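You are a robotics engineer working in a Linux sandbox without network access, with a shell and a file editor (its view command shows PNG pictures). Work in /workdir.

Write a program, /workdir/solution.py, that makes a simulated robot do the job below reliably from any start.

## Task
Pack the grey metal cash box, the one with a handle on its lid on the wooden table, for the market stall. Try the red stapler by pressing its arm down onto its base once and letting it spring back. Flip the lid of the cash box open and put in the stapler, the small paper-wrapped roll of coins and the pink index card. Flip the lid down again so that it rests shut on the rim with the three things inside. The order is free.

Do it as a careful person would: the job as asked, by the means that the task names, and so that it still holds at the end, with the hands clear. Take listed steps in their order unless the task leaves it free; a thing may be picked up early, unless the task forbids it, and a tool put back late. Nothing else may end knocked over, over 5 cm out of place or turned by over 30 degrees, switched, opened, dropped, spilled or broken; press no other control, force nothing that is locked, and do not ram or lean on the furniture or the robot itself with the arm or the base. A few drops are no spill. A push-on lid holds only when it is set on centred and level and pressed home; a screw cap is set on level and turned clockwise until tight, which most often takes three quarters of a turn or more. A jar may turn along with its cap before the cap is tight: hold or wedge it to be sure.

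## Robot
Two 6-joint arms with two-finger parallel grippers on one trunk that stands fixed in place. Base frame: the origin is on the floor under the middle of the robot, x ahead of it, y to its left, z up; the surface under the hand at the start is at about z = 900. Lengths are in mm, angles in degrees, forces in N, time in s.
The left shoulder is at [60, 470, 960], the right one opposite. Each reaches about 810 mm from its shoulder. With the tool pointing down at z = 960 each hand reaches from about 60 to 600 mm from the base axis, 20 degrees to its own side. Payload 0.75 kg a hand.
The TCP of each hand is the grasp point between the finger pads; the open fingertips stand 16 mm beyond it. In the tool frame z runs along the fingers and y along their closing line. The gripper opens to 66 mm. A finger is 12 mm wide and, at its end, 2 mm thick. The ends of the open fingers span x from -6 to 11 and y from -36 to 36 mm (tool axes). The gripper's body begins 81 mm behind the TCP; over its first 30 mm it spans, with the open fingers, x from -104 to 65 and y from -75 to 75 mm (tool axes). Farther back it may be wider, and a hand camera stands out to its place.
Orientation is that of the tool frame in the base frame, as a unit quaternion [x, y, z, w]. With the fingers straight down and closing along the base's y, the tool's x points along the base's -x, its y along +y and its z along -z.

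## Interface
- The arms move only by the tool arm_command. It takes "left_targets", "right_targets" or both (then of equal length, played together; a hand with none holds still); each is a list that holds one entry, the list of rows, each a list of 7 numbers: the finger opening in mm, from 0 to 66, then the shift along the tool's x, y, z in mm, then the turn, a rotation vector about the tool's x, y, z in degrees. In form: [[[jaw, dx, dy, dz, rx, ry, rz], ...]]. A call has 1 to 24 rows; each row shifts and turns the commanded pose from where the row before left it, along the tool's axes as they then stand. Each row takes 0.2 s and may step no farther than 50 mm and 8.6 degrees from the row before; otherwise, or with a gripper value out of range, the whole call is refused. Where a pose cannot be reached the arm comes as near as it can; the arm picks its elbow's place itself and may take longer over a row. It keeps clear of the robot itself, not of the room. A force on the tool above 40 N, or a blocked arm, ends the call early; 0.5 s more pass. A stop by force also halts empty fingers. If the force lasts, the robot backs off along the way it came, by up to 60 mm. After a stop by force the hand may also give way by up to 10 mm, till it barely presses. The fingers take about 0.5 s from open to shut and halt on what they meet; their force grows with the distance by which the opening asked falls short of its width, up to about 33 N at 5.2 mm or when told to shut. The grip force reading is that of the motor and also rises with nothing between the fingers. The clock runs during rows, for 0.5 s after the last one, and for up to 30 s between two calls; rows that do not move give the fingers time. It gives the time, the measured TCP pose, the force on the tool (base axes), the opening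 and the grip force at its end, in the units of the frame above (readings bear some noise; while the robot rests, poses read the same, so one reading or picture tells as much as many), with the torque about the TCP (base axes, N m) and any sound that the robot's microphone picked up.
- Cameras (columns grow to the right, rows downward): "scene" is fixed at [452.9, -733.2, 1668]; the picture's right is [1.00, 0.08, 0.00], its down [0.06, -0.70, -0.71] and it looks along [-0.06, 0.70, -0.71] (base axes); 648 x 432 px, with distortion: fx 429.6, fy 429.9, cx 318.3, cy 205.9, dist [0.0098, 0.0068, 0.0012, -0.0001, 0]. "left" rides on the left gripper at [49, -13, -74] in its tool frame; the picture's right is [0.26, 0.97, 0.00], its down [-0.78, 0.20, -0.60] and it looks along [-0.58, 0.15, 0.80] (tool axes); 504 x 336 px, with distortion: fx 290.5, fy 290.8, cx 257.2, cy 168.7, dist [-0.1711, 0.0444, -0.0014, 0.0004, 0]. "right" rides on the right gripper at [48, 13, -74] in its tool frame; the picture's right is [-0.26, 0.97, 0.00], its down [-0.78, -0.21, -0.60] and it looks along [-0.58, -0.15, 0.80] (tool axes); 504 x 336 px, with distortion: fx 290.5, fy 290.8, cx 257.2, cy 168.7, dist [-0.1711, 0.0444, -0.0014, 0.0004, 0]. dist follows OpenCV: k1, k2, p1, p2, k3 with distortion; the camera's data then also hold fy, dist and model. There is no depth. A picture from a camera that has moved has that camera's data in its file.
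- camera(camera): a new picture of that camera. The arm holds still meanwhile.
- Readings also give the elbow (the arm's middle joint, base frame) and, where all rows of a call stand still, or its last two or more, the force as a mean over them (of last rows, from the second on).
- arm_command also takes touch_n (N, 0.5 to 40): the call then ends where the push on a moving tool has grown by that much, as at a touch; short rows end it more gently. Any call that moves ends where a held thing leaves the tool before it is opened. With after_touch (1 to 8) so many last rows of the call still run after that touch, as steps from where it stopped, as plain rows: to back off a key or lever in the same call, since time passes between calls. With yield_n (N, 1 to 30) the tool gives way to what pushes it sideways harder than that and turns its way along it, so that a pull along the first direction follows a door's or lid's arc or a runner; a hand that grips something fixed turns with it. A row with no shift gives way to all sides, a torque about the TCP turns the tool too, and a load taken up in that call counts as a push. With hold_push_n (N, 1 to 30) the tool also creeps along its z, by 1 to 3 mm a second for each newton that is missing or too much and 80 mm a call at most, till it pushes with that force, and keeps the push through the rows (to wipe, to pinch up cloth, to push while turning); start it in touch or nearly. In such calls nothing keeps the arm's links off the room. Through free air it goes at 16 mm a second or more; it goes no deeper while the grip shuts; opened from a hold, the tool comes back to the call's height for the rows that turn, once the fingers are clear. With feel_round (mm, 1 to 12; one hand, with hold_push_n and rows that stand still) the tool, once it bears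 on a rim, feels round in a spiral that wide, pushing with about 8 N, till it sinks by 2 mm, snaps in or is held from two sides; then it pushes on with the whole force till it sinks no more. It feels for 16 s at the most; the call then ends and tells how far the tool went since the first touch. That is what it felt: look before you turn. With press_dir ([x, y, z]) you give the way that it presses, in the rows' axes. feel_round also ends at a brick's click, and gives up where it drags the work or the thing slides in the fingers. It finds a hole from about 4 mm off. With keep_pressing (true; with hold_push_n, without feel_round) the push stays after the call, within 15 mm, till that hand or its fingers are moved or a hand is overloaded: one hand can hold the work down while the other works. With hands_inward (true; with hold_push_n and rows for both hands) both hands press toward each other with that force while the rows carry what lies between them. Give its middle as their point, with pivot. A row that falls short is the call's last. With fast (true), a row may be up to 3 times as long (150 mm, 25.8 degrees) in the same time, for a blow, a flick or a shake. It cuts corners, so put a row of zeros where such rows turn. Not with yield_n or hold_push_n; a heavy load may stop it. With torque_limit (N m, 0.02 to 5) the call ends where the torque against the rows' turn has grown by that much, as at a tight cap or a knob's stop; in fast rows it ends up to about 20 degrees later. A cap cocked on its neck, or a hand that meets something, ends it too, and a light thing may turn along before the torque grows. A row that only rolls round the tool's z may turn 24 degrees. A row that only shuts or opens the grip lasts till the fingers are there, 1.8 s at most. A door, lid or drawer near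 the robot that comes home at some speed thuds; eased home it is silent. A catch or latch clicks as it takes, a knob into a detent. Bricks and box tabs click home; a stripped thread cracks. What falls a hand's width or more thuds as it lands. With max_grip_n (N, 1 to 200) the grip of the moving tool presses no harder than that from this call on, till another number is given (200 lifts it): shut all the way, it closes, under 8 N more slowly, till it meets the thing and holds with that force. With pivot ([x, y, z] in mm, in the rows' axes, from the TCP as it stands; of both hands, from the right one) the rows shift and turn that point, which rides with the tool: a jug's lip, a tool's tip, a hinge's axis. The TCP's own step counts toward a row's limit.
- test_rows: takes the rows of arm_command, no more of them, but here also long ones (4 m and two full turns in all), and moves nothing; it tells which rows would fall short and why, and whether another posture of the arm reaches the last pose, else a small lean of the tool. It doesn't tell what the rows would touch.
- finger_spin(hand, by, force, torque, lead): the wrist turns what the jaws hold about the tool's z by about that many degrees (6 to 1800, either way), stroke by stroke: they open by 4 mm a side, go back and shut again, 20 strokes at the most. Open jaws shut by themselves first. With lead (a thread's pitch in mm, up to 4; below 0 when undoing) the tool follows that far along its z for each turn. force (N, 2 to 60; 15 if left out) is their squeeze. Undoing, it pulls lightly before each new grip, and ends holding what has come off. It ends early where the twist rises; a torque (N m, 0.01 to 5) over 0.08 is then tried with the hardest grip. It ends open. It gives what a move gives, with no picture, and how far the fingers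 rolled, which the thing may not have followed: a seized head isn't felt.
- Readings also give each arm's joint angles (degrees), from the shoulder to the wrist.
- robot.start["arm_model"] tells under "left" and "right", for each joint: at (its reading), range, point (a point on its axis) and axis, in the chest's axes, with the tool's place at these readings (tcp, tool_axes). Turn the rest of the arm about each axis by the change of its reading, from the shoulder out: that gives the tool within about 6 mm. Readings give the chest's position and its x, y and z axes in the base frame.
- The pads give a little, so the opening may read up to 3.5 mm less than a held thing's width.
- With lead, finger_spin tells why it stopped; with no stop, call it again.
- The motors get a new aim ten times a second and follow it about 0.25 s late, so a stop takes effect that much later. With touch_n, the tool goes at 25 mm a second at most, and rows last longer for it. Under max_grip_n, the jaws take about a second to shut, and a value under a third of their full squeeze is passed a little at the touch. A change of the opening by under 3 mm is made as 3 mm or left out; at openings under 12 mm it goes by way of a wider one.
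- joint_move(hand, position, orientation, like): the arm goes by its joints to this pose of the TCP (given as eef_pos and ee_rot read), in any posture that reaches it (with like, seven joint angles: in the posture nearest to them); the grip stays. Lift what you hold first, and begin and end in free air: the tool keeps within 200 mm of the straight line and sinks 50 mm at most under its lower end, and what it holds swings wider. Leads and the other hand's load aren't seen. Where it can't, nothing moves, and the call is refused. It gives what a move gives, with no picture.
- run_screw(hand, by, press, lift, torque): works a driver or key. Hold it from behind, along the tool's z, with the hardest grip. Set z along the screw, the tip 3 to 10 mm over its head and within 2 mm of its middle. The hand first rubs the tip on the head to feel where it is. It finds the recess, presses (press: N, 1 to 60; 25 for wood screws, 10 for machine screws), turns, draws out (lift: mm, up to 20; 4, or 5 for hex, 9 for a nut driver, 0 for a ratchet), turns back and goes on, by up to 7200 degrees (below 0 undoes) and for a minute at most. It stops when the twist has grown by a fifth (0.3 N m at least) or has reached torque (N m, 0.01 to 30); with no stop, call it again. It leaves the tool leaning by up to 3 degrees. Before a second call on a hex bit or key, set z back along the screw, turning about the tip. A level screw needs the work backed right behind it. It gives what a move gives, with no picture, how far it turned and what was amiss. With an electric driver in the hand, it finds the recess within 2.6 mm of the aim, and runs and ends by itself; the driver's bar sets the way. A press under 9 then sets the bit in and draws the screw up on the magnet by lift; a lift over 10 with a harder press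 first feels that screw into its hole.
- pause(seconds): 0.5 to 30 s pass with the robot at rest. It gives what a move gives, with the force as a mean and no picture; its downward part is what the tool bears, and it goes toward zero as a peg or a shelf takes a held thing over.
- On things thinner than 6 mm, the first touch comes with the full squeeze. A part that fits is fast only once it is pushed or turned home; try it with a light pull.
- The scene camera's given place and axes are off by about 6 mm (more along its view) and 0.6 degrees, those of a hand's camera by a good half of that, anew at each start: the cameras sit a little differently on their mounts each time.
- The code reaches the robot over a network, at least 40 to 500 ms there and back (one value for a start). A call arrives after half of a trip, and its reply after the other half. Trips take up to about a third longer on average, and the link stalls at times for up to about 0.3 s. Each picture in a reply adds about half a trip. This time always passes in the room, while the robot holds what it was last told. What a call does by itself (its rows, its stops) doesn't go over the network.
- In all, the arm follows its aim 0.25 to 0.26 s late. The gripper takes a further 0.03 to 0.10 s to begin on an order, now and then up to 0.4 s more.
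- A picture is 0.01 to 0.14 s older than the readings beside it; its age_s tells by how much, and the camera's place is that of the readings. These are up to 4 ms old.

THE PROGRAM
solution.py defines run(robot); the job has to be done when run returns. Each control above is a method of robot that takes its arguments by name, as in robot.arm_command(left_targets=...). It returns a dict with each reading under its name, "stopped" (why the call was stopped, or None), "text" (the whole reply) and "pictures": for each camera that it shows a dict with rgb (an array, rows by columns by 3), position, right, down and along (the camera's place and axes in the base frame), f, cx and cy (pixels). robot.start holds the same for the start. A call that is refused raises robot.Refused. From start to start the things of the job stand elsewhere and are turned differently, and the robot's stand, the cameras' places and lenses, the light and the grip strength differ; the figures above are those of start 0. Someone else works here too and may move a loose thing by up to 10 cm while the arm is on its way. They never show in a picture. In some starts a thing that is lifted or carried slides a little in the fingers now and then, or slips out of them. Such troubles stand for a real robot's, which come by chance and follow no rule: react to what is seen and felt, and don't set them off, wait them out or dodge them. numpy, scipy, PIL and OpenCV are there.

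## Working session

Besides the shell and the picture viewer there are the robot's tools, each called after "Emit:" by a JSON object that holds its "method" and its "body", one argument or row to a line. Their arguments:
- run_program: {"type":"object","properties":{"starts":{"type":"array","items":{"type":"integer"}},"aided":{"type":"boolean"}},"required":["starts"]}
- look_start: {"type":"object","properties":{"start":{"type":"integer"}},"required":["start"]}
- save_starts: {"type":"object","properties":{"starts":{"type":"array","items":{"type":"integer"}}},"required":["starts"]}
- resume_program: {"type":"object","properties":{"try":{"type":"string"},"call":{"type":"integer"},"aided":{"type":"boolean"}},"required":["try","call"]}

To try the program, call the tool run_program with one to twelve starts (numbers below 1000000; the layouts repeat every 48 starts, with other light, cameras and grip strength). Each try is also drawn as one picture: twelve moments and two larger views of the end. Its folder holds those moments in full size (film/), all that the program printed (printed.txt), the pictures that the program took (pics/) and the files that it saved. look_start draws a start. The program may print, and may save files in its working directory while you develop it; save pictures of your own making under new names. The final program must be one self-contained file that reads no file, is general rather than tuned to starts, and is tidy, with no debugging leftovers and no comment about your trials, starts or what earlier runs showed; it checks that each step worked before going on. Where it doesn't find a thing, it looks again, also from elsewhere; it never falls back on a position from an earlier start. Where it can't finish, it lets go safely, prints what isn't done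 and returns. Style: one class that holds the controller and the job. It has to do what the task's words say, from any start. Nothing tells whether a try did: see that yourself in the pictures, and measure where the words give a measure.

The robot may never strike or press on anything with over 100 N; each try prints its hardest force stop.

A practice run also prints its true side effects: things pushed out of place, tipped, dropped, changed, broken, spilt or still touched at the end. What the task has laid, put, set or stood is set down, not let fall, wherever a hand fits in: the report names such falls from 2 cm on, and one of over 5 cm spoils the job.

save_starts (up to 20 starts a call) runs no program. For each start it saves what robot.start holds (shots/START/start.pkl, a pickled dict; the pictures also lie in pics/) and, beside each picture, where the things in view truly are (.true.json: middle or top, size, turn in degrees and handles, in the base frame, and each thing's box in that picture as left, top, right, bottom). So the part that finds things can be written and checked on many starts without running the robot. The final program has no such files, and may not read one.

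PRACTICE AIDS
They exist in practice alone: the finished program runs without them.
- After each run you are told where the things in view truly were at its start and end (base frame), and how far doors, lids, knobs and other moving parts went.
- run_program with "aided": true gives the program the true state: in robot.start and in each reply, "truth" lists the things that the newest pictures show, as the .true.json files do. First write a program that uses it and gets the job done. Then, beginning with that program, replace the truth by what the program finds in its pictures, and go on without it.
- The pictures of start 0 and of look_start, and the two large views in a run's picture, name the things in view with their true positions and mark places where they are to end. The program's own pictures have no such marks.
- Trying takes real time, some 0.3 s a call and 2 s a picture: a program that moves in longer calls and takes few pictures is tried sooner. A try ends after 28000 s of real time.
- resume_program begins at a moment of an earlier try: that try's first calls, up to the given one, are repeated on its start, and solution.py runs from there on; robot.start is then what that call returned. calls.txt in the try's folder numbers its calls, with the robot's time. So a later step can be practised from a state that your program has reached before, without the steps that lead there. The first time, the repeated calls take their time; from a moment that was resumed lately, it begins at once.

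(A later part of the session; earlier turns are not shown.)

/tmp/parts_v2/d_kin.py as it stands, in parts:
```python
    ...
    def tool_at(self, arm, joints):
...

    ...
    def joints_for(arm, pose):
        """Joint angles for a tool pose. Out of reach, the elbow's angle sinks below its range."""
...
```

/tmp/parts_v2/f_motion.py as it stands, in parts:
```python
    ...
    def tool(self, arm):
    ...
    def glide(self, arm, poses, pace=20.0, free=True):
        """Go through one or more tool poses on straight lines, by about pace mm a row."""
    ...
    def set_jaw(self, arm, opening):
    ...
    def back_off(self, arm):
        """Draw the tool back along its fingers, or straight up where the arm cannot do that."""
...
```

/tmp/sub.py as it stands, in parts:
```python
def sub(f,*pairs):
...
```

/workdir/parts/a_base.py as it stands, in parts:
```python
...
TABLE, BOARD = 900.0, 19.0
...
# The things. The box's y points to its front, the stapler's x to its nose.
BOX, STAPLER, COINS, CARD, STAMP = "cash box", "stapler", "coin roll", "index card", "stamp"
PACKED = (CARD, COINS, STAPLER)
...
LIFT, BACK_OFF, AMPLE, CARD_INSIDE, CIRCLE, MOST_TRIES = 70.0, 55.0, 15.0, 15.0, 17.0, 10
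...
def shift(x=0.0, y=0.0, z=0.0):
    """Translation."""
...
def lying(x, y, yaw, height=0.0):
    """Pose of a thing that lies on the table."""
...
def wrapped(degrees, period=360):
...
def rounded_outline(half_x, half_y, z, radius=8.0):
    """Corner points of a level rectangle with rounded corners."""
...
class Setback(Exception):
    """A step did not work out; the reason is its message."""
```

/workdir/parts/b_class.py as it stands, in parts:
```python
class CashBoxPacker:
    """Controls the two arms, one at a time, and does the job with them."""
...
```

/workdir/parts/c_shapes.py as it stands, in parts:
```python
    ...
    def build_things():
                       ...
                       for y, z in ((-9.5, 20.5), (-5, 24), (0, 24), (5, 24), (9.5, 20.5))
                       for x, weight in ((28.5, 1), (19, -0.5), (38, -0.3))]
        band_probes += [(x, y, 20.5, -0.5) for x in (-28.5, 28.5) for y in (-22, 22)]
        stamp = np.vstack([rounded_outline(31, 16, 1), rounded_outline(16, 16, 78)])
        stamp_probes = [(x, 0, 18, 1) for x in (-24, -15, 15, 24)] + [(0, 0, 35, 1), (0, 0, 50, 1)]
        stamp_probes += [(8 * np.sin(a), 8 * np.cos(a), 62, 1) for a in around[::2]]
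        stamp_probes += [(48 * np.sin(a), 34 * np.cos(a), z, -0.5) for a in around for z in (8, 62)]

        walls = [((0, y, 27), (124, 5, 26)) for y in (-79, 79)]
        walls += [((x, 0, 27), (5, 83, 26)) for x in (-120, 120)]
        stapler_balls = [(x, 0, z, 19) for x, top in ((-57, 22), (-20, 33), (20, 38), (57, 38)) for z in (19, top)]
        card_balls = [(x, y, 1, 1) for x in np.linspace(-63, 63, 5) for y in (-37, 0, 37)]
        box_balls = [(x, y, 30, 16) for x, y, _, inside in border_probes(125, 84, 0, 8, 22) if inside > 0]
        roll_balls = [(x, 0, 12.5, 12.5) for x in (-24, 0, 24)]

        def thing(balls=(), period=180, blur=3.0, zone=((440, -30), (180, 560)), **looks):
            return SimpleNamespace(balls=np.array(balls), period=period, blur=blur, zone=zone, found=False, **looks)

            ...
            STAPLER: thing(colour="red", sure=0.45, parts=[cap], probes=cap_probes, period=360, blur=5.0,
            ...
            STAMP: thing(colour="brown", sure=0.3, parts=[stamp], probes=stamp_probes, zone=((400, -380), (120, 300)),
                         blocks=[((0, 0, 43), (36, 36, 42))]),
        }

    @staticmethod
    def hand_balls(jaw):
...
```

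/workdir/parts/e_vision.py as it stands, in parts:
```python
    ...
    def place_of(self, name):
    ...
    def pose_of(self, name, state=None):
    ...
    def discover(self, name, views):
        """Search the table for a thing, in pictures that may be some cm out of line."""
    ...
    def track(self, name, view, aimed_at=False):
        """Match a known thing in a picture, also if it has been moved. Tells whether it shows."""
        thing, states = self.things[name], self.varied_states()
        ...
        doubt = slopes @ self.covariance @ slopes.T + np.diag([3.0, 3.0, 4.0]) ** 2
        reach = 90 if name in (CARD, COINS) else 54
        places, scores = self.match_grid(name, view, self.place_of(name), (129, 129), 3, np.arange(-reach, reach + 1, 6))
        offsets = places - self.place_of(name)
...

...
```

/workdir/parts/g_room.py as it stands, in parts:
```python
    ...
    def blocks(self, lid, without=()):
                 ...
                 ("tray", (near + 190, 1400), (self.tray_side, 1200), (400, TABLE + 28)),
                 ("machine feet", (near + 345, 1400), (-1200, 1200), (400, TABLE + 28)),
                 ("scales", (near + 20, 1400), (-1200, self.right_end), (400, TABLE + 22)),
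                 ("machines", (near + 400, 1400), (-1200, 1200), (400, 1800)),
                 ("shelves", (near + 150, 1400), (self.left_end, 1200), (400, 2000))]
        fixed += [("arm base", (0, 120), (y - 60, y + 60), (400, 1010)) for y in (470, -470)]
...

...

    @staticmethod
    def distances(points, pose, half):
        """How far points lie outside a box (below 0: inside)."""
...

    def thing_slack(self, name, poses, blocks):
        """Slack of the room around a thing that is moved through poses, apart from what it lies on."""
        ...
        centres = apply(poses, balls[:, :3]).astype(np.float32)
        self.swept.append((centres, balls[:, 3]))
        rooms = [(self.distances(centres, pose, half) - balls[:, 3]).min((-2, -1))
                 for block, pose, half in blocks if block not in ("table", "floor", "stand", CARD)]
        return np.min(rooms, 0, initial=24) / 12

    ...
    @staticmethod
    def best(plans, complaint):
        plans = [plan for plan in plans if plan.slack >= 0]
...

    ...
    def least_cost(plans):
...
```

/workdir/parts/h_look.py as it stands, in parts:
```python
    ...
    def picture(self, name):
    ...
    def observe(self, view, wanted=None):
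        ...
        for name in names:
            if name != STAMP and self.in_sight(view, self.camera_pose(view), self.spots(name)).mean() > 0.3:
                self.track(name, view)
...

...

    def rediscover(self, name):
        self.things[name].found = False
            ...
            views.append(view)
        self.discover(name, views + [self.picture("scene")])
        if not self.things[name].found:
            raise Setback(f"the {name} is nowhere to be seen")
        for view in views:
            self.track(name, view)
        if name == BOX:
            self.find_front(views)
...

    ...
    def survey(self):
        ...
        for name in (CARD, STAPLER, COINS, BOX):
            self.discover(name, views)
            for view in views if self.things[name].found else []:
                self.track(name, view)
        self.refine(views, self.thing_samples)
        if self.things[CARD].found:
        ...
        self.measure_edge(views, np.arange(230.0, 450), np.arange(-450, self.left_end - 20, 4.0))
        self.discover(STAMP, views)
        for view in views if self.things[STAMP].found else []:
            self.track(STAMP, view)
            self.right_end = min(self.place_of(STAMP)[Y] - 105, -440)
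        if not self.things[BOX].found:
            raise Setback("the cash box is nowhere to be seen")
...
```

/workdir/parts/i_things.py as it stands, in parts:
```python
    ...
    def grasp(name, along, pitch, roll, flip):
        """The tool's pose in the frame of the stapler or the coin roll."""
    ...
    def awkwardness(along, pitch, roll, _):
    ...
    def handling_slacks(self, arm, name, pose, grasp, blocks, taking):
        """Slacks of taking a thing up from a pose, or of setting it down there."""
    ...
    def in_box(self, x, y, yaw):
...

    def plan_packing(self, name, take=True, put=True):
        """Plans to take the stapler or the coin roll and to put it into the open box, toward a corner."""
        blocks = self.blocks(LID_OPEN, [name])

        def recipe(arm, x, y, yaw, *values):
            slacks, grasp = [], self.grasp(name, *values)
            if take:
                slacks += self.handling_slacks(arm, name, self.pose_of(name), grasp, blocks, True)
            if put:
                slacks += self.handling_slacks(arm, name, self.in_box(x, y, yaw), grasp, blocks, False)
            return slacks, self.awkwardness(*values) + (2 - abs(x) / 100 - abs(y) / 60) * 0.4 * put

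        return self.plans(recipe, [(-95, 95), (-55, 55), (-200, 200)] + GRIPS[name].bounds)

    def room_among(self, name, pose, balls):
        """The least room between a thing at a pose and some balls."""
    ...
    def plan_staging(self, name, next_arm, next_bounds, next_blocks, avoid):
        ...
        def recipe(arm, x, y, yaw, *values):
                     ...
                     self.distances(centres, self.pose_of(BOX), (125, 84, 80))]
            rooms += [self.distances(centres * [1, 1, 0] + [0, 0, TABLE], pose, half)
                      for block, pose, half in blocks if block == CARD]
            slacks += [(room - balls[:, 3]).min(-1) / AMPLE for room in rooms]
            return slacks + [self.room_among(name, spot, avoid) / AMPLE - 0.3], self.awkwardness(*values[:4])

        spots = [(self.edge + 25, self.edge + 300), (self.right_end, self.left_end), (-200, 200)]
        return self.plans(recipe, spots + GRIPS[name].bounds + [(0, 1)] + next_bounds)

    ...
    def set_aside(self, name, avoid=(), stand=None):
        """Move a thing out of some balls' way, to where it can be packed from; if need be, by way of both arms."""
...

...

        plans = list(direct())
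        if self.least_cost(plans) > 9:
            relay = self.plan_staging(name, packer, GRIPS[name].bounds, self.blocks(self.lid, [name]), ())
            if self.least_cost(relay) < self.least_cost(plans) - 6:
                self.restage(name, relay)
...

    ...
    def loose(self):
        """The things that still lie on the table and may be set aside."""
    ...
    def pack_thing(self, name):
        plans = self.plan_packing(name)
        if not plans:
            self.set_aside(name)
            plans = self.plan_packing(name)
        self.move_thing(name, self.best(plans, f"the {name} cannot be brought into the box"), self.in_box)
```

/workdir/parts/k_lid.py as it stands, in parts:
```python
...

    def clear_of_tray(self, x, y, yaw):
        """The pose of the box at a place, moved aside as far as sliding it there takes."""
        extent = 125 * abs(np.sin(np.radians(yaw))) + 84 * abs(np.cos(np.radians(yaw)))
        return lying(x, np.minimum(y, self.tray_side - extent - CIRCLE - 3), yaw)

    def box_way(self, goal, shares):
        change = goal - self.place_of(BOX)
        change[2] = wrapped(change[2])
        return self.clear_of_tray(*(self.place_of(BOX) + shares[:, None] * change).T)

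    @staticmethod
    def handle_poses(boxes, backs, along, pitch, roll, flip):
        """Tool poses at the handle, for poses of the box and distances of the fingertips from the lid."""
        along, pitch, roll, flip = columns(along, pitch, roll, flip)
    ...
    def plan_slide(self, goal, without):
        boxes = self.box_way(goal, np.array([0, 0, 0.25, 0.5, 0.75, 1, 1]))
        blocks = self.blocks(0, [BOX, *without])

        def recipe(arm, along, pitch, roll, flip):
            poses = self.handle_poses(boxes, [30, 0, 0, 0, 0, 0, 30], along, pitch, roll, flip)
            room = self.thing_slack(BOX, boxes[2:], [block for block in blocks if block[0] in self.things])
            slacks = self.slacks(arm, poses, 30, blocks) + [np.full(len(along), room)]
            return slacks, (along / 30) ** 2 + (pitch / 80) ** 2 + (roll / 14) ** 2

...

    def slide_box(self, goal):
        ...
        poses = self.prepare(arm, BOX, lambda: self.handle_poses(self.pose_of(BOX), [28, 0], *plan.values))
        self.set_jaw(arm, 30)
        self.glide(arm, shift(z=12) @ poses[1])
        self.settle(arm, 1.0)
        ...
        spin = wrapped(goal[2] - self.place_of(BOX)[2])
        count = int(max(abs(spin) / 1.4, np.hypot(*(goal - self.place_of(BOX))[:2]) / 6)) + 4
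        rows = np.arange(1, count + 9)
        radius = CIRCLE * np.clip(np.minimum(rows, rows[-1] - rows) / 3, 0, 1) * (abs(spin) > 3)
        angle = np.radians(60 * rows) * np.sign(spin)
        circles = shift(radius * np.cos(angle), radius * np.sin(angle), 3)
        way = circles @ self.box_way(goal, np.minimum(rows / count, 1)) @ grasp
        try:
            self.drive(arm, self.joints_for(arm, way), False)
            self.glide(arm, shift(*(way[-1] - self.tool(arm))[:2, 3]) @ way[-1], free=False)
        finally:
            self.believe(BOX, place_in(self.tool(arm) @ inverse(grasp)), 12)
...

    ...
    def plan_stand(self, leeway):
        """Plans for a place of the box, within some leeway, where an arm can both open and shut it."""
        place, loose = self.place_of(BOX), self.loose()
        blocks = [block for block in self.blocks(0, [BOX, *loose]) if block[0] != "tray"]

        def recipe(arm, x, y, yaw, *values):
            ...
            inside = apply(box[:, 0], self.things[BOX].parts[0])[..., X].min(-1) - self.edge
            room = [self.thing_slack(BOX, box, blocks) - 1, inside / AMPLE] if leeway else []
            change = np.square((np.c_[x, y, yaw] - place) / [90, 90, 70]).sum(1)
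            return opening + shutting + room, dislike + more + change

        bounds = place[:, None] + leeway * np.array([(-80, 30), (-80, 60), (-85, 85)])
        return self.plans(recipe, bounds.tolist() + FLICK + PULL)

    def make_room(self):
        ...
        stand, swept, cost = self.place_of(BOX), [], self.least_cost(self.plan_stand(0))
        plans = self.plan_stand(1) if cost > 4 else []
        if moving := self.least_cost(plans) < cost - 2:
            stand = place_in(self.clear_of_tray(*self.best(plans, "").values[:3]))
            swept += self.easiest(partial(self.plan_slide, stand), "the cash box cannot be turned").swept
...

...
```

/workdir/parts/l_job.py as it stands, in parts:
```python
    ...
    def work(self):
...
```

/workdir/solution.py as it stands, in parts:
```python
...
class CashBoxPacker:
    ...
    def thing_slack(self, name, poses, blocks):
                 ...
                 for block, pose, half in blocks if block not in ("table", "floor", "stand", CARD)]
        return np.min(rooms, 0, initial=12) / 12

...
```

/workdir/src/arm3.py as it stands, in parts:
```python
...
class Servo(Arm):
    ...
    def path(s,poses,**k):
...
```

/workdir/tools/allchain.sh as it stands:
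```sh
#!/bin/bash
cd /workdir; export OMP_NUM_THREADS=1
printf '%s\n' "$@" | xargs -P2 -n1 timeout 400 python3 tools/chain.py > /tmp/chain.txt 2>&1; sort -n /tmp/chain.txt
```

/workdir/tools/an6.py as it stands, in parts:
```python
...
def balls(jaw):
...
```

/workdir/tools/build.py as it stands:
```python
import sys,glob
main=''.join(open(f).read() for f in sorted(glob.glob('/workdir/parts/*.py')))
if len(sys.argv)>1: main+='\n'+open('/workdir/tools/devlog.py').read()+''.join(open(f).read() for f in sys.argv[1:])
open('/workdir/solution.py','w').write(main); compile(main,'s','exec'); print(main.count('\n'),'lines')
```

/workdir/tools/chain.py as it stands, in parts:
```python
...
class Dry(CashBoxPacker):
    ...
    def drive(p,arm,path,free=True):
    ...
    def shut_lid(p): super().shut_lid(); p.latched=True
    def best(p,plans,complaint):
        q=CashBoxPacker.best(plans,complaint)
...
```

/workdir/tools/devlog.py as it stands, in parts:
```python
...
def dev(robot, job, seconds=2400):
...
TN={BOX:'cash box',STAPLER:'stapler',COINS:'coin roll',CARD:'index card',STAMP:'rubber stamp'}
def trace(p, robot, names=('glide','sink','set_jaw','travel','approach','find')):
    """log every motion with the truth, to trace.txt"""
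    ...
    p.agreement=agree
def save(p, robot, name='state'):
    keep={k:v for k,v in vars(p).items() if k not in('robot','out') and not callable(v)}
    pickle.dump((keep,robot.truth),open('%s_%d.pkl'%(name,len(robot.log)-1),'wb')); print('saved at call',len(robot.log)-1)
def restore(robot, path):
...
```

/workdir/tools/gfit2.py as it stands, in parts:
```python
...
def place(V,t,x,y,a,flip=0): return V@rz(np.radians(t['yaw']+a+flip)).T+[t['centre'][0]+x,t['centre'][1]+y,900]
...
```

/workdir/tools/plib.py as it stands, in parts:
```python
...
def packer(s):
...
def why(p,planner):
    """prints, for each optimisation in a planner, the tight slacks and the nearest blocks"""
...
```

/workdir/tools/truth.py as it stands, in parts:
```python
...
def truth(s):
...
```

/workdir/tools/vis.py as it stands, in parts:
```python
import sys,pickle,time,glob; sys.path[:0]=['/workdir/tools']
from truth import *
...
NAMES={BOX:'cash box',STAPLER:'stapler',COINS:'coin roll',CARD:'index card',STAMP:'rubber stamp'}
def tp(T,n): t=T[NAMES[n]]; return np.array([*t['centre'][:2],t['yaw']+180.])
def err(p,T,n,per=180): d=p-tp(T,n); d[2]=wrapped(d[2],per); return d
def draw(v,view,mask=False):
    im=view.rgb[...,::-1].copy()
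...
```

View /workdir/view/v.png

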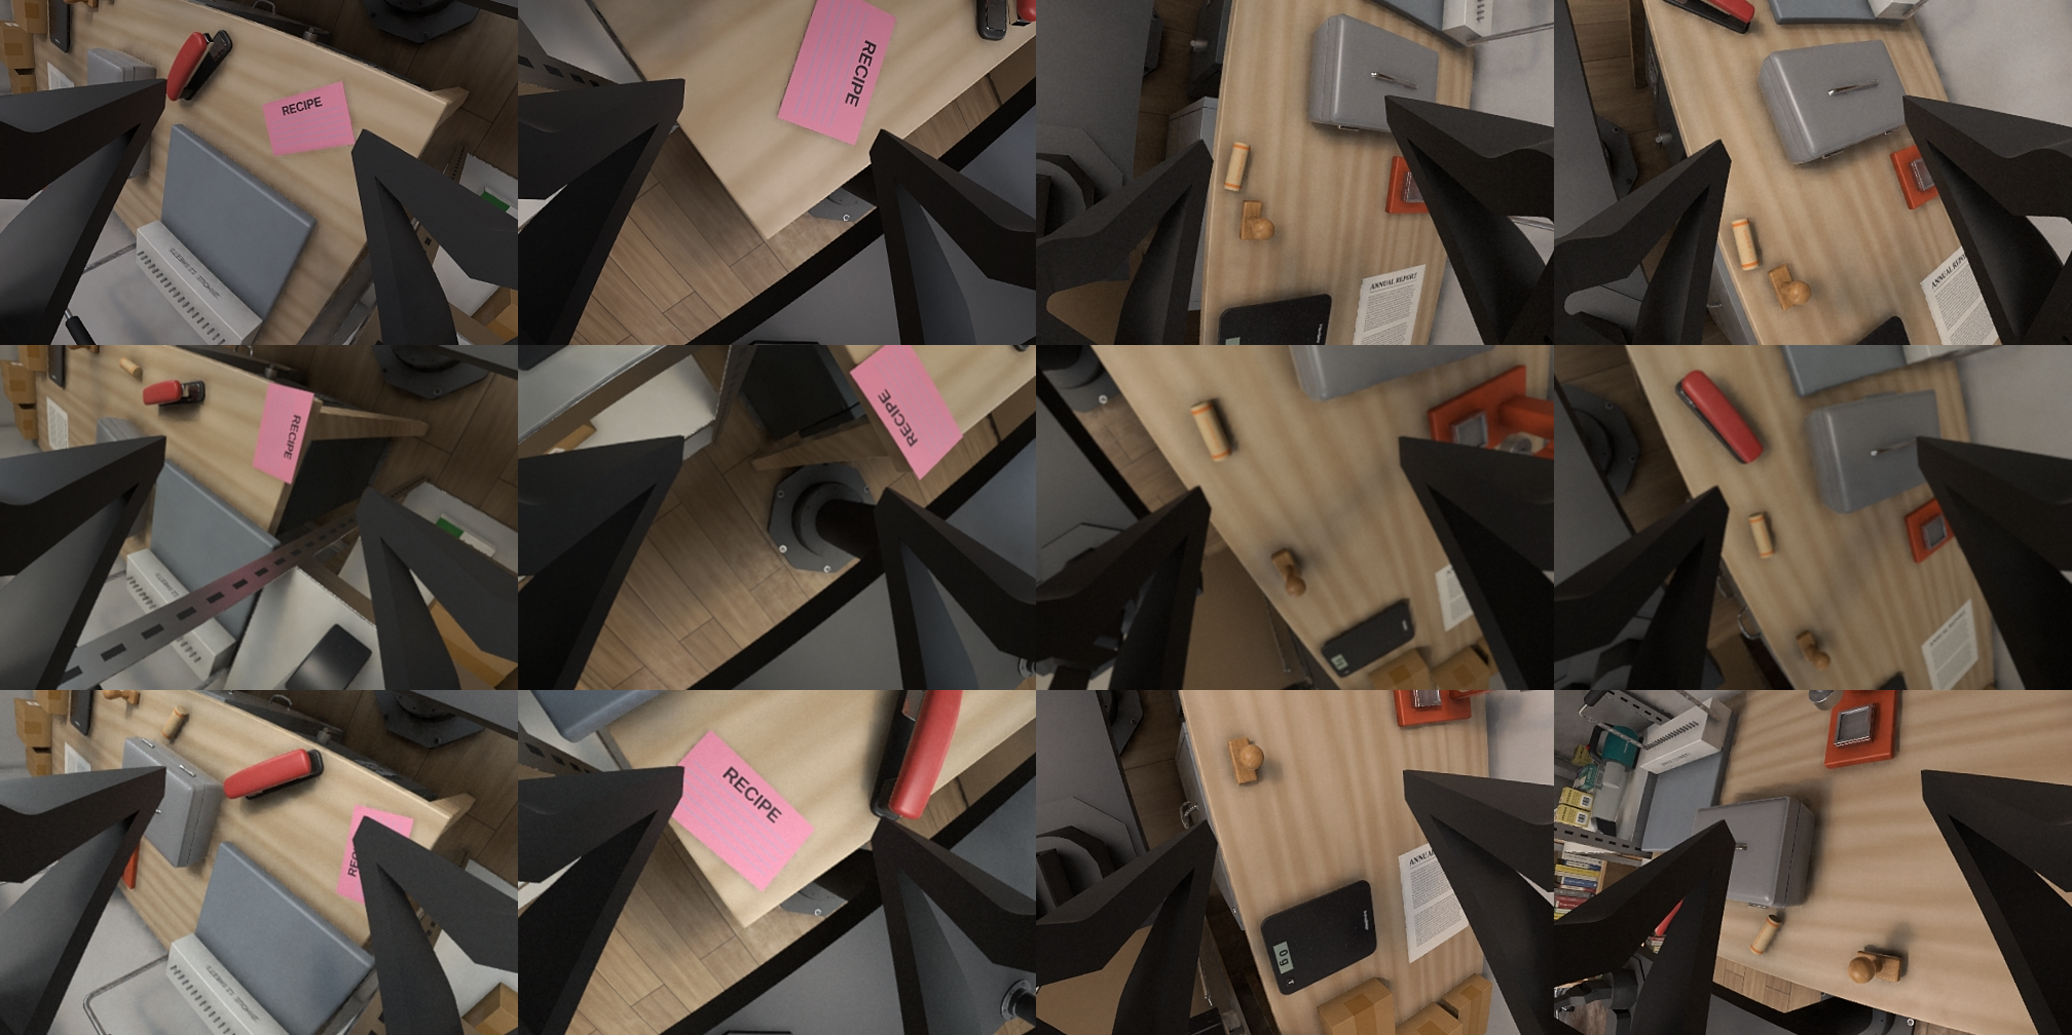

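```bash
cd /workdir && cat > /tmp/ed8.py <<'EOF'
import sys; sys.path.insert(0,'/workdir/tools')
from sub import sub
sub('a_base.py','''BOX, STAPLER, COINS, CARD, STAMP = "cash box", "stapler", "coin roll", "index card", "stamp"''','''BOX, STAPLER, COINS, CARD, STAMP, PRESS = "cash box", "stapler", "coin roll", "index card", "stamp", "badge press"''')
sub('c_shapes.py','''
        walls = [((0, y''','''        press_probes = [(x, y, 18, 1) for x in (-52, -42) for y in (-44, -22, 0, 22, 44)]
        press_probes += [(x, y, 18, 1) for x in (-25, 0) for y in (-44, 44)]
        press_probes += [(-76, y, 18, -1) for y in (-40, 0, 40)] + [(x, y, 18, -1) for x in (-50, -25) for y in (-68, 68)]

        walls = [((0, y''','''                         blocks=[((0, 0, 43), (36, 36, 42))]),
''','''                         blocks=[((0, 0, 43), (36, 36, 42))]),
            PRESS: thing(colour="red", sure=0.25, parts=[rounded_outline(60, 55, 18)], probes=press_probes, period=1,
                         zone=((755, -300), (90, 300)), blocks=[((60, 0, 15), (125, 60, 15)), ((90, 0, 250), (120, 50, 250))]),
''')
sub('e_vision.py','''        reach = 90 if name in (CARD, COINS) else 54
''','''        reach = {CARD: 90, COINS: 90, PRESS: 0}.get(name, 54)
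''')
sub('h_look.py','''if name != STAMP and self.in_sight''','''if name in (BOX, *PACKED) and self.in_sight''',
'''        self.discover(STAMP, views)
        for view in views if self.things[STAMP].found else []:
            self.track(STAMP, view)
            self.right_end = min(self.place_of(STAMP)[Y] - 105, -440)
''','''        self.locate(STAMP, views)
        self.locate(PRESS, views)
        if self.things[STAMP].found:
            self.right_end = min(self.place_of(STAMP)[Y] - 105, -440)
''','''            self.discover(name, views)
            for view in views if self.things[name].found else []:
                self.track(name, view)
''','''            self.locate(name, views)
''','''        self.discover(name, views + [self.picture("scene")])
        if not self.things[name].found:
            raise Setback(f"the {name} is nowhere to be seen")
        for view in views:
            self.track(name, view)
''','''        self.locate(name, views + [self.picture("scene")])
        if not self.things[name].found:
            raise Setback(f"the {name} is nowhere to be seen")
''','''    def rediscover(self, name):''','''    def locate(self, name, views):
        self.discover(name, views)
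        for view in views if self.things[name].found else []:
            self.track(name, view)

    def rediscover(self, name):''')
sub('g_room.py','''                 ("machine feet", (near + 345, 1400), (-1200, 1200), (400, TABLE + 28)),
''','','''                 ("machines", (near + 400, 1400), (-1200, 1200), (400, 1800)),
''','''                 ("binder", (near + 385, 1400), (self.tray_side, 1200), (400, 1800)),
                 ("wall", (near + (500 if self.things[PRESS].found else 385), 1400), (-1200, 1200), (400, 1800)),
''')
s=open('/workdir/parts/k_lid.py').read()
a=s.index('    def clear_of_tray'); b=s.index('    @staticmethod\n    def handle_poses')
s=s[:a]+'''    def clear_of_tray(self, x, y, yaw):
        """The pose of the box at a place, moved aside as far as turning it there takes."""
        extent = 125 * abs(np.sin(np.radians(yaw))) + 84 * abs(np.cos(np.radians(yaw)))
        return lying(x, np.minimum(y, self.tray_side - extent - CIRCLE - 3), yaw)

    def turning_poses(self, goal, shares):
        """Poses of the box as it turns toward a place. It does so at the end of its way that is nearer."""
        start = self.place_of(BOX)
        x, y, _ = start if start[X] < goal[X] else goal
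        spin = wrapped(goal[2] - start[2])
        return self.clear_of_tray(x, y, start[2] + shares * spin) if abs(spin) > 4 else lying(x, y, start[2] + 0 * shares)

'''+s[b:]
open('/workdir/parts/k_lid.py','w').write(s)
sub('k_lid.py','''        boxes = self.box_way(goal, np.array([0, 0, 0.25, 0.5, 0.75, 1, 1]))
        blocks = self.blocks(0, [BOX, *without])

        def recipe(arm, along, pitch, roll, flip):
            poses = self.handle_poses(boxes, [30, 0, 0, 0, 0, 0, 30], along, pitch, roll, flip)
            room = self.thing_slack(BOX, boxes[2:], [block for block in blocks if block[0] in self.things])
            slacks = self.slacks(arm, poses, 30, blocks) + [np.full(len(along), room)]
''','''        turning = self.turning_poses(goal, np.linspace(0, 1, 5))
        boxes = np.array([self.pose_of(BOX)] * 2 + list(turning) + [lying(*goal)] * 2)
        blocks = self.blocks(0, [BOX, *without])
        things = [block for block in blocks if block[0] in (STAPLER, COINS, STAMP)]

        def recipe(arm, along, pitch, roll, flip):
            poses = self.handle_poses(boxes, [30] + [0] * 7 + [30], along, pitch, roll, flip)
            room = self.thing_slack(BOX, turning, things, CIRCLE - 4)
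            slacks = self.slacks(arm, poses, 26, blocks) + [np.full(len(along), room)]
''','''        self.set_jaw(arm, 30)
        self.glide(arm, shift(z=12)''','''        self.set_jaw(arm, 26)
        self.glide(arm, shift(z=12)''','''        count = int(max(abs(spin) / 1.4, np.hypot(*(goal - self.place_of(BOX))[:2]) / 6)) + 4
        rows = np.arange(1, count + 9)
        radius = CIRCLE * np.clip(np.minimum(rows, rows[-1] - rows) / 3, 0, 1) * (abs(spin) > 3)
        angle = np.radians(60 * rows) * np.sign(spin)
        circles = shift(radius * np.cos(angle), radius * np.sin(angle), 3)
        way = circles @ self.box_way(goal, np.minimum(rows / count, 1)) @ grasp
        try:
            self.drive(arm, self.joints_for(arm, way), False)
            self.glide(arm, shift(*(way[-1] - self.tool(arm))[:2, 3]) @ way[-1], free=False)
''','''        count = int(abs(spin) / 1.4) + 1
        rows = np.arange(count + 9)
        radius = CIRCLE * np.clip(np.minimum(rows, rows[-1] - rows) / 3, 0, 1)
        angle = np.radians(60 * rows) * np.sign(spin)
        circles = shift(radius * np.cos(angle), radius * np.sin(angle), 3)
        way = circles @ self.turning_poses(goal, np.minimum(rows / count, 1)) @ grasp
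        end = shift(z=3) @ lying(goal[X], goal[Y], goal[2] if abs(spin) > 4 else goal[2] - spin) @ grasp
        try:
            if abs(spin) > 4:
                self.glide(arm, way[0], 10, False)
                self.drive(arm, self.joints_for(arm, way), False)
            self.glide(arm, end, 10, False)
            self.glide(arm, shift(*(end - self.tool(arm))[:2, 3]) @ end, free=False)
''','''        self.set_jaw(arm, 30)
        self.back_off(arm)''','''        self.set_jaw(arm, 26)
        self.back_off(arm)''','''        blocks = [block for block in self.blocks(0, [BOX, *loose]) if block[0] != "tray"]
''','''        blocks = [block for block in self.blocks(0) if block[0] in (STAMP, PRESS)]
''','''            room = [self.thing_slack(BOX, box, blocks) - 1, inside / AMPLE] if leeway else []
''','''            turning = self.clear_of_tray(x[:, None], y[:, None], np.linspace(place[2], yaw, 4).T)
            room = [self.thing_slack(BOX, turning, blocks, CIRCLE), inside / AMPLE] if leeway else []
''','''[(-80, 30), (-80, 60), (-85, 85)]''','''[(-150, 30), (-80, 60), (-85, 85)]''','''/ [90, 90, 70])''','''/ [110, 90, 70])''')
sub('g_room.py','''    def thing_slack(self, name, poses, blocks):''','''    def thing_slack(self, name, poses, blocks, margin=0.0):''','''        self.swept.append((centres, balls[:, 3]))
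        rooms = [(self.distances(centres, pose, half) - balls[:, 3]).min((-2, -1))''','''        self.swept.append((centres, balls[:, 3] + margin))
        rooms = [(self.distances(centres, pose, half) - balls[:, 3] - margin).min((-2, -1))''','initial=24','initial=12')
sub('i_things.py','''self.least_cost(plans) > 9:''','''self.least_cost(plans) > 5:''','''< self.least_cost(plans) - 6:''','''< self.least_cost(plans) - 4:''')
EOF
python3 /tmp/ed8.py; python3 - <<'EOF'
s=open('/workdir/tools/vis.py').read()
s=s.replace("def tp(T,n): t=T[NAMES[n]]; return","def tp(T,n):\n    if n==PRESS: return tp(T,STAMP)*[1,1,0]+[355,70,0]\n    t=T[NAMES[n]]; return")
open('/workdir/tools/vis.py','w').write(s)
EOF
cat tools/t_sur.py; tools/allchain.sh 9 22 23 45 47 39 24 5 26 27 2 17 | sed -E 's/ (lid|turn|stand):[lr][01]\.[0-9]//g; s/ put:[lr][0-9.]+//g; s/ press:[lr]0\.[0-9]//; s/ (drag|pinch|pull):[lr]0\.[0-9]//g'
```

```text
from vis import *
for s in S13:
    p,allv=load(f'013_start{s}'); T=truth(s); views=[allv[i] for i in(0,1,2,4,5,6)]; out='%2d'%s
    p.picture=lambda n:views[0]; p.scan=lambda:views[1:]; p.plan_look=lambda *a:0; p.look=lambda *a:allv[7]
    try: p.survey()
    except Setback as e: out+=' '+str(e)[:12]
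    e1=p.edge-edge_of(s)-err(p.place_of(CARD),T,CARD)[0]
    print(out,'edge %.1f'%e1,'|',' | '.join(fmt(err(p.place_of(n),T,n,360 if n in(BOX,STAPLER) else 180)) for n in (CARD,STAPLER,COINS,BOX,STAMP)),p.things[STAMP].found)
2 42s ASIDE(coin) stage:r1.2 MOVE(-29,-40,13) pack:r1.0 ASIDE(stap) <<there is no other place for the stapler.>> ASIDE(stap) <<there is no other place for the stapler.>>
5 33s turn:r3.0 ASIDE(stap) stage:l0.8 stage:r1.4 MOVE(-28,-1,-15) turn:r3.0 pack:r0.6 pack:r1.3 MOVE(23,3,15) turn:r3.0
9 23s MOVE(-34,-23,68) pack:r0.5 pack:r1.0 MOVE(29,26,-68)
17 34s ASIDE(stap) stage:l1.3 ASIDE(coin) stage:r1.9 pack:r1.2 pack:l4.1
22 21s MOVE(-13,-22,45) pack:r0.4 pack:r0.7 MOVE(9,27,-45)
23 24s ASIDE(stap) stage:r0.5 MOVE(-42,-27,44) pack:r0.3 pack:r0.6 MOVE(38,32,-44)
24 43s ASIDE(stap) stage:l1.5 stage:r2.8 pack:r0.5 pack:r1.0
26 19s lid:r2.4 ASIDE(stap) stage:l1.9 lid:r2.4 pack:r1.6 pack:r2.7 pull:r5.0
27 23s ASIDE(stap) stage:l1.4 pack:r1.4 pack:r1.9 pull:r4.6
39 30s ASIDE(stap) stage:l0.0 <<there is no other place for the stapler.>> ASIDE(stap) stage:l0.0 <<there is no other place for the stapler.>>
45 29s ASIDE(stap) stage:l1.0 MOVE(-34,-10,-18) pack:r0.8 pack:r1.9 MOVE(34,4,18)
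47 20s MOVE(-23,-29,50) pack:r0.4 pack:r0.7 MOVE(18,33,-50)
```

```bash
cd /workdir && cat > /tmp/w.py <<'EOF'
import sys; sys.path.insert(0,'/workdir/tools')
from plib import *
for s in (26,27):
    p=packer(s); p.tray_side+=23; print(s,p.place_of(BOX)); why(p,lambda:p.plan_stand(0)); why(p,lambda:p.plan_stand(1))
EOF
OMP_NUM_THREADS=1 python3 /tmp/w.py | cut -c1-330 | grep -v '^cost [0-9][0-9][0-9]' & OMP_NUM_THREADS=1 python3 tools/cwhy.py 2 39 | cut -c1-300; wait
```

```text
26 [ 626. -173.   93.]
cost 3.7 [ 626. -173.   93.    0.   20.    2.    5.    0.  -82.    1.   18.   -7.    1.    0.] [0.3 1.  0.9 4.9 3.2 0.1 0.2 0.7 4.4 2. ] | r joint2 pose1 49 |
cost 58.2 [ 485. -144.   94.  -18.   16.  -39.    5.    1.   95.    1.   20.  -29.    7.    1.] [-2.   1.  -2.   4.2  1.3 -0.4  0.2  1.5  4.5  1.8  1.   0.2] l joint2 pose1 39 |
cost 0.2 [ 598. -181.   78.    0.   20.    9.    5.    0.  -71.   -1.   18.    7.   13.    0.] [1.  1.  0.9 4.9 3.2 0.9 1.  1.5 4.5 3.2 1.  6.8] | |
27 [ 577. -101.  103.]
cost 66.3 [ 577. -101.  103.  -23.   15.  -43.    5.    1.   95.   -5.   18.  -32.    5.    1.] [-2.4  1.  -2.   3.9  0.8 -0.9  0.   1.5  4.4  1.6] l joint2 pose1 29 |
cost 3.4 [ 577. -101.  103.    0.   20.   -1.    5.    0.  -94.   -7.   18.   -9.   -0.    0.] [0.3 0.8 0.9 4.9 3.2 0.2 0.2 1.  4.2 1.8] | |
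cost 2.0 [470. -69.  98. -16.  15. -33.   5.   1.  72.   1.  21. -24.   8.   1.] [0.4 1.  1.1 4.3 1.9 0.7 0.9 1.5 4.6 2.  1.  2. ] | |
cost 0.2 [ 545. -109.   89.    0.   21.    6.    5.    0.  -71.    0.   29.    5.   13.    0.] [1.  1.  0.9 4.9 3.2 0.9 0.9 1.5 4.7 3.3 1.  7.9] | |
2 stapler next right [ -6.4 -42.    0.    0.8]
cost 50.2 [369. 146.  90.  11.  42.   0.   0.   0.  -6. -42.   0.   1.] [ 0.9  1.   1.5  2.2  1.   0.7 -0.8 -1.   1.  -2.   1.  16.1  0.2  3.4  1.7] | |
cost 86.3 [ 625. -343. -142.    6.   42.    0.    0.    1.   -6.  -42.    0.    1.] [-6.   1.  -2.   1.4  1.   1.5  1.   1.4  1.   1.5 15.1 50.1 17.1 18.6  1.7] | |
2 stapler next right [15 42  0  1]
cost 17.6 [ 368. -111.  122.    9.   42.    0.    1.    0.   15.   24.    0.    1.] [ 0.9  1.   1.5  0.5  1.   0.5  0.3  0.4  1.   0.2 -1.1 33.8  1.5  4.3  1.7] | | r cash box pose2 2 |
cost 86.3 [ 640. -361. -194.    6.   42.    0.    0.    1.   14.  -42.    0.    1.] [-6.   1.  -2.   1.4  1.   1.5  1.   1.2  1.   1.5 15.4 52.8 18.  19.5  1.7] | |
Could not yet put the stapler in: there is no other place for the stapler.
2 press:l0.0 stand:r0.9 turn:l1.9 lid:r0.5 ASIDE(coin) put:r1.0 stage:r1.2 MOVE(-29,-40,13) turn:l1.9 lid:r0.5 drag:l0.1 pinch:l0.1 pack:r1.0 ASIDE(stap) put:r2.8
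39 stapler next left [ -1.1 -31.6   0.    0.3]
cost 10.5 [415. 208.  90.   0.   5.   0.   0.   1.  -1. -32.   0.   0.] [ 1.   1.   1.5  1.6  1.   1.5  0.8  2.3  1.   1.5  0.7  4.9  0.6  0.3 -0.5] | | |
cost 140.1 [415. -87. -57.  -9.  42.   0.   1.   0.  -1. -32.   0.   0.] [-5.9  1.  -2.   0.8  1.   0.3  0.3 -1.1  1.  -2.  -1.3 25.2  0.2 19.5  1.7] r stamp pose3 3 |
39 stapler next right [-15.  -39.9   0.    0. ]
cost 69.6 [ 549. -111.   87.   15.   42.    0.    0.    0.  -15.  -40.    0.    0.] [ 1.5  1.   1.5 -3.7  1.  -2.   0.4  0.2  1.   0.2  9.5 26.2  0.6 19.8  1.7] | r lid pose1 2 r coin roll pose2 2 |
cost 83.4 [ 521. -335. -125.   15.   42.    0.    0.    1.  -15.  -40.    0.    0.] [-5.6  1.  -2.   1.9  1.   1.5  1.   2.   1.   1.5  5.6 41.8 16.  35.2  1.7] | |
39 stapler next left [ -1.1 -31.6   0.    0.3]
cost 10.5 [415. 208. -89.   0.   4.   0.   0.   0.  -1. -32.   0.   0.] [ 1.   1.   1.5  1.3  1.   1.5  0.8  2.4  1.   1.5  0.7  4.9  0.6  0.3 -0.5] | | |
cost 137.8 [415. -87. -58.  -7.  41.   0.   1.   0.  -1. -32.   0.   0.] [-5.6  1.  -2.   0.8  1.   0.3  0.3 -1.1  1.  -2.  -1.3 25.2  0.2 19.4  1.7] r stamp pose3 3 |
39 stapler next right [-15.  -39.9   0.    0. ]
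cost 72.6 [415. 202. -95.   0.   5.   0.   1.   1. -15. -40.   0.   0.] [ 1.   1.   1.5  1.3  1.   1.5  0.3 -3.2  1.  -2.   0.4  5.4  0.3  0.5 -0.5] | |
cost 80.7 [ 481. -357. -135.   15.   42.    0.    0.    1.  -15.  -40.    0.    0.] [-5.3  1.  -2.   1.4  1.   1.5  1.   1.4  1.   1.5  2.5 43.7 17.6 36.9  1.7] | |
Could not yet put the index card in: there is no other place for the stapler.
39 press:l0.0 lid:l0.1 ASIDE(stap) put:l0.9 stage:l0.0
```

View /workdir/view/v.png

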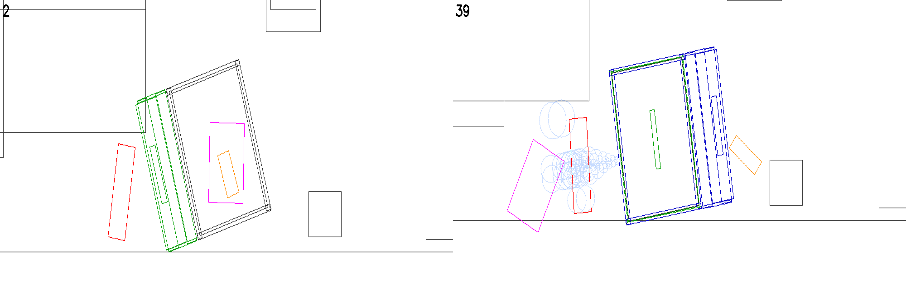

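```bash
cd /workdir && cat > /tmp/ed9.py <<'EOF'
import sys; sys.path.insert(0,'/workdir/tools')
from sub import sub
sub('k_lid.py','if cost > 4 else []','if cost > 2.8 else []')
sub('i_things.py','''            rooms += [self.distances(centres * [1, 1, 0] + [0, 0, TABLE], pose, half)
                      for block, pose, half in blocks if block == CARD]
            slacks += [(room - balls[:, 3]).min(-1) / AMPLE for room in rooms]
''','''            slacks += [(room - balls[:, 3]).min(-1) / AMPLE for room in rooms]
            if self.things[CARD].found:
                room = self.distances(centres, self.pose_of(CARD), (63.5, 38, 60)) - balls[:, 3]
                slacks.append(np.maximum(room.min(-1) / AMPLE, 0))
''','''    def plan_packing(self, name, take=True, put=True):
        """Plans to take the stapler or the coin roll and to put it into the open box, toward a corner."""
''','''    def plan_packing(self, name, take=True, reserved=()):
        """Plans to take the stapler or the coin roll and to put it into the open box, if possible off some balls."""
''','''            slacks, grasp = [], self.grasp(name, *values)
            if take:
                slacks += self.handling_slacks(arm, name, self.pose_of(name), grasp, blocks, True)
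            if put:
                slacks += self.handling_slacks(arm, name, self.in_box(x, y, yaw), grasp, blocks, False)
            return slacks, self.awkwardness(*values) + (2 - abs(x) / 100 - abs(y) / 60) * 0.4 * put
''','''            spot, grasp = self.in_box(x, y, yaw), self.grasp(name, *values)
            slacks = self.handling_slacks(arm, name, spot, grasp, blocks, False)
            if take:
                slacks += self.handling_slacks(arm, name, self.pose_of(name), grasp, blocks, True)
            return slacks, self.awkwardness(*values) + np.maximum(8 - self.room_among(name, spot, reserved), 0) / 6
''','''        plans = self.plan_packing(name)
        if not plans:
            self.set_aside(name)
            plans = self.plan_packing(name)
''','''        last = self.plan_packing(STAPLER) if name == COINS and STAPLER in self.loose() else []
        reserved = self.best(last, "").swept if last else ()
        plans = self.plan_packing(name, reserved=reserved)
        if not plans:
            self.set_aside(name)
            plans = self.plan_packing(name, reserved=reserved)
''')
sub('g_room.py','''    def best(plans, complaint):''','''    def best(plans, complaint="there is no way"):''')
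sub('i_things.py','self.best(last, "")','self.best(last)')
sub('k_lid.py','self.best(plans, "")','self.best(plans)')
EOF
python3 /tmp/ed9.py; sed -i "s/def best(p,plans,complaint):/def best(p,plans,complaint=''):/" tools/chain.py; cat > tools/short.sh <<'EOF'
sed -E 's/ (lid|turn|stand):[lr][01]\.[0-9]//g; s/ put:[lr][0-9.]+//g; s/ press:[lr]0\.[0-9]//; s/ (drag|pinch|pull):[lr]0\.[0-9]//g'
EOF
tools/allchain.sh 39 26 27 2 17 7 6 3 | sh tools/short.sh
```

```text
2 39s ASIDE(coin) stage:r0.6 MOVE(-29,-40,13) stand:l2.3 pack:r0.8 pack:l2.3 MOVE(31,34,-13)
3 28s ASIDE(stap) stage:l3.4 pack:r1.2 pack:r0.8
6 31s ASIDE(stap) stage:l0.6 pack:r1.0 pack:r0.5
7 25s pack:r1.2 pack:r0.8
17 42s ASIDE(stap) stage:l0.7 ASIDE(coin) stage:r1.3 pack:r1.2 pack:l0.6
26 29s turn:r2.7 ASIDE(stap) stage:l2.5 ASIDE(coin) stage:r0.2 MOVE(-32,-10,-11) turn:r2.7 pack:r0.7 pack:r0.5 MOVE(26,11,11) turn:r2.7
27 39s turn:r2.9 ASIDE(stap) stage:l1.3 ASIDE(coin) stage:r0.1 MOVE(-32,-8,-13) turn:r2.9 pack:r1.2 pack:r0.4 MOVE(26,8,13) turn:r2.9
39 47s ASIDE(stap) stage:l0.0 stage:l4.2 ASIDE(coin) stage:r4.4 stage:l4.3 ASIDE(stap) stage:l0.6 pack:l2.4 pack:l0.4
```

```bash
cd /workdir && python3 - <<'EOF'
s=open('tools/devlog.py').read()
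a=s.index('def trace('); b=s.index('def save(')
s=s[:a]+'''def trace(p, robot, names=('glide','sink','set_jaw','travel','flick')):
    """log every motion with the truth, to trace.txt"""
    out=open('trace.txt','w'); depth=[0]; p.out=out
    def say(*a): print(len(robot.log)-1,*a,file=out,flush=True)
    def tr(n):
        t=robot.truth.get(TN.get(n)); return None if t is None else np.array([*t['centre'],t['yaw'],t.get('tilt',0)])
    last={}
    def wrap(name):
        f=getattr(p,name)
        def g(arm,*a,**k):
            depth[0]+=1
            try: return f(arm,*a,**k)
            finally:
                depth[0]-=1; r=robot.last; T=robot.truth; s=''
                now={n[:4]:tr(n).astype(int).tolist() for n in TN if tr(n) is not None}
                now.update(lid=T.get('cash box lid',{}).get('now'),arm=T.get('stapler arm',{}).get('now'))
                for n,v in now.items():
                    if last.get(n)!=v: s+=' %s%s'%(n,str(v).replace(', ',','))
                last.update(now)
                if depth[0]==0 or s or r.get('heard'): say(' '*depth[0]+name,arm.name[0],p.tool(arm)[:3,3].round().astype(int),'e',(p.tool(arm)-p.tool_at(arm,arm.goal))[:3,3].round().astype(int),'F',np.round(r[arm.name+'_ft_force']).astype(int),'el%d'%arm.read[2],'w',arm.width,s,r.get('heard',''),(r.get('stopped') or '')[:60])
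        setattr(p,name,g)
    for n in names: wrap(n)
    ob=p.observe
    def observe(view,wanted=None):
        shown=ob(view,wanted); s=''
        for n in {wanted or BOX,BOX}:
            t=tr(n)
            if t is not None:
                e=p.place_of(n)-[t[0],t[1],t[3]+180]; e[2]=wrapped(e[2],p.things[n].period if n!=BOX else 360); s+=' %s%s'%(n[:4],e)
        say('  see',view.name[0],wanted,shown,s,'lid',p.lid); return shown
    p.observe=observe
    def step(name):
        f=getattr(p,name)
        def g(*a,**k):
            say('>>',name,*[x if isinstance(x,str) else x.round() if isinstance(x,np.ndarray) and x.size<4 else '' for x in a],'t=%d'%robot.last['time'])
            if name in SAVED: save(p,robot)
            try: return f(*a,**k)
            except Setback as e: say('<< SETBACK',name,e); raise
        setattr(p,name,g)
    for n in ('survey','try_stapler','pack','open_lid','slide_box','set_aside','drag_card','take','put','shut_lid','press_home','recover','rediscover','inspect','park'): step(n)
    me=p.measure_edge
    def measure_edge(*a):
        me(*a); t=tr(STAMP); c=tr(CARD)
        if t is not None and c is not None: say('  edge %.1f, card inside %.1f true %.1f'%(p.edge,p.place_of(CARD)[0]-p.edge,c[0]-t[0]+60))
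    p.measure_edge=measure_edge
SAVED=('try_stapler','pack','shut_lid')
'''+s[b:].replace("; print('saved at call',len(robot.log)-1)","")
s+='''def go_on(p):
    p.anchor=p.anchor; sv=p.survey; p.survey=lambda:None; p.work()
'''
open('tools/devlog.py','w').write(s)
EOF
cat > exp/full.py <<'EOF'
def run(robot):
    def job(robot):
        t=time.process_time(); p=CashBoxPacker(robot); trace(p,robot); p.work()
        print('calls',len(robot.log),'t',int(robot.last['time']),'cpu',int(time.process_time()-t))
    dev(robot,job,3000)
EOF
python3 tools/build.py exp/full.py
```

```text
1905 lines
```

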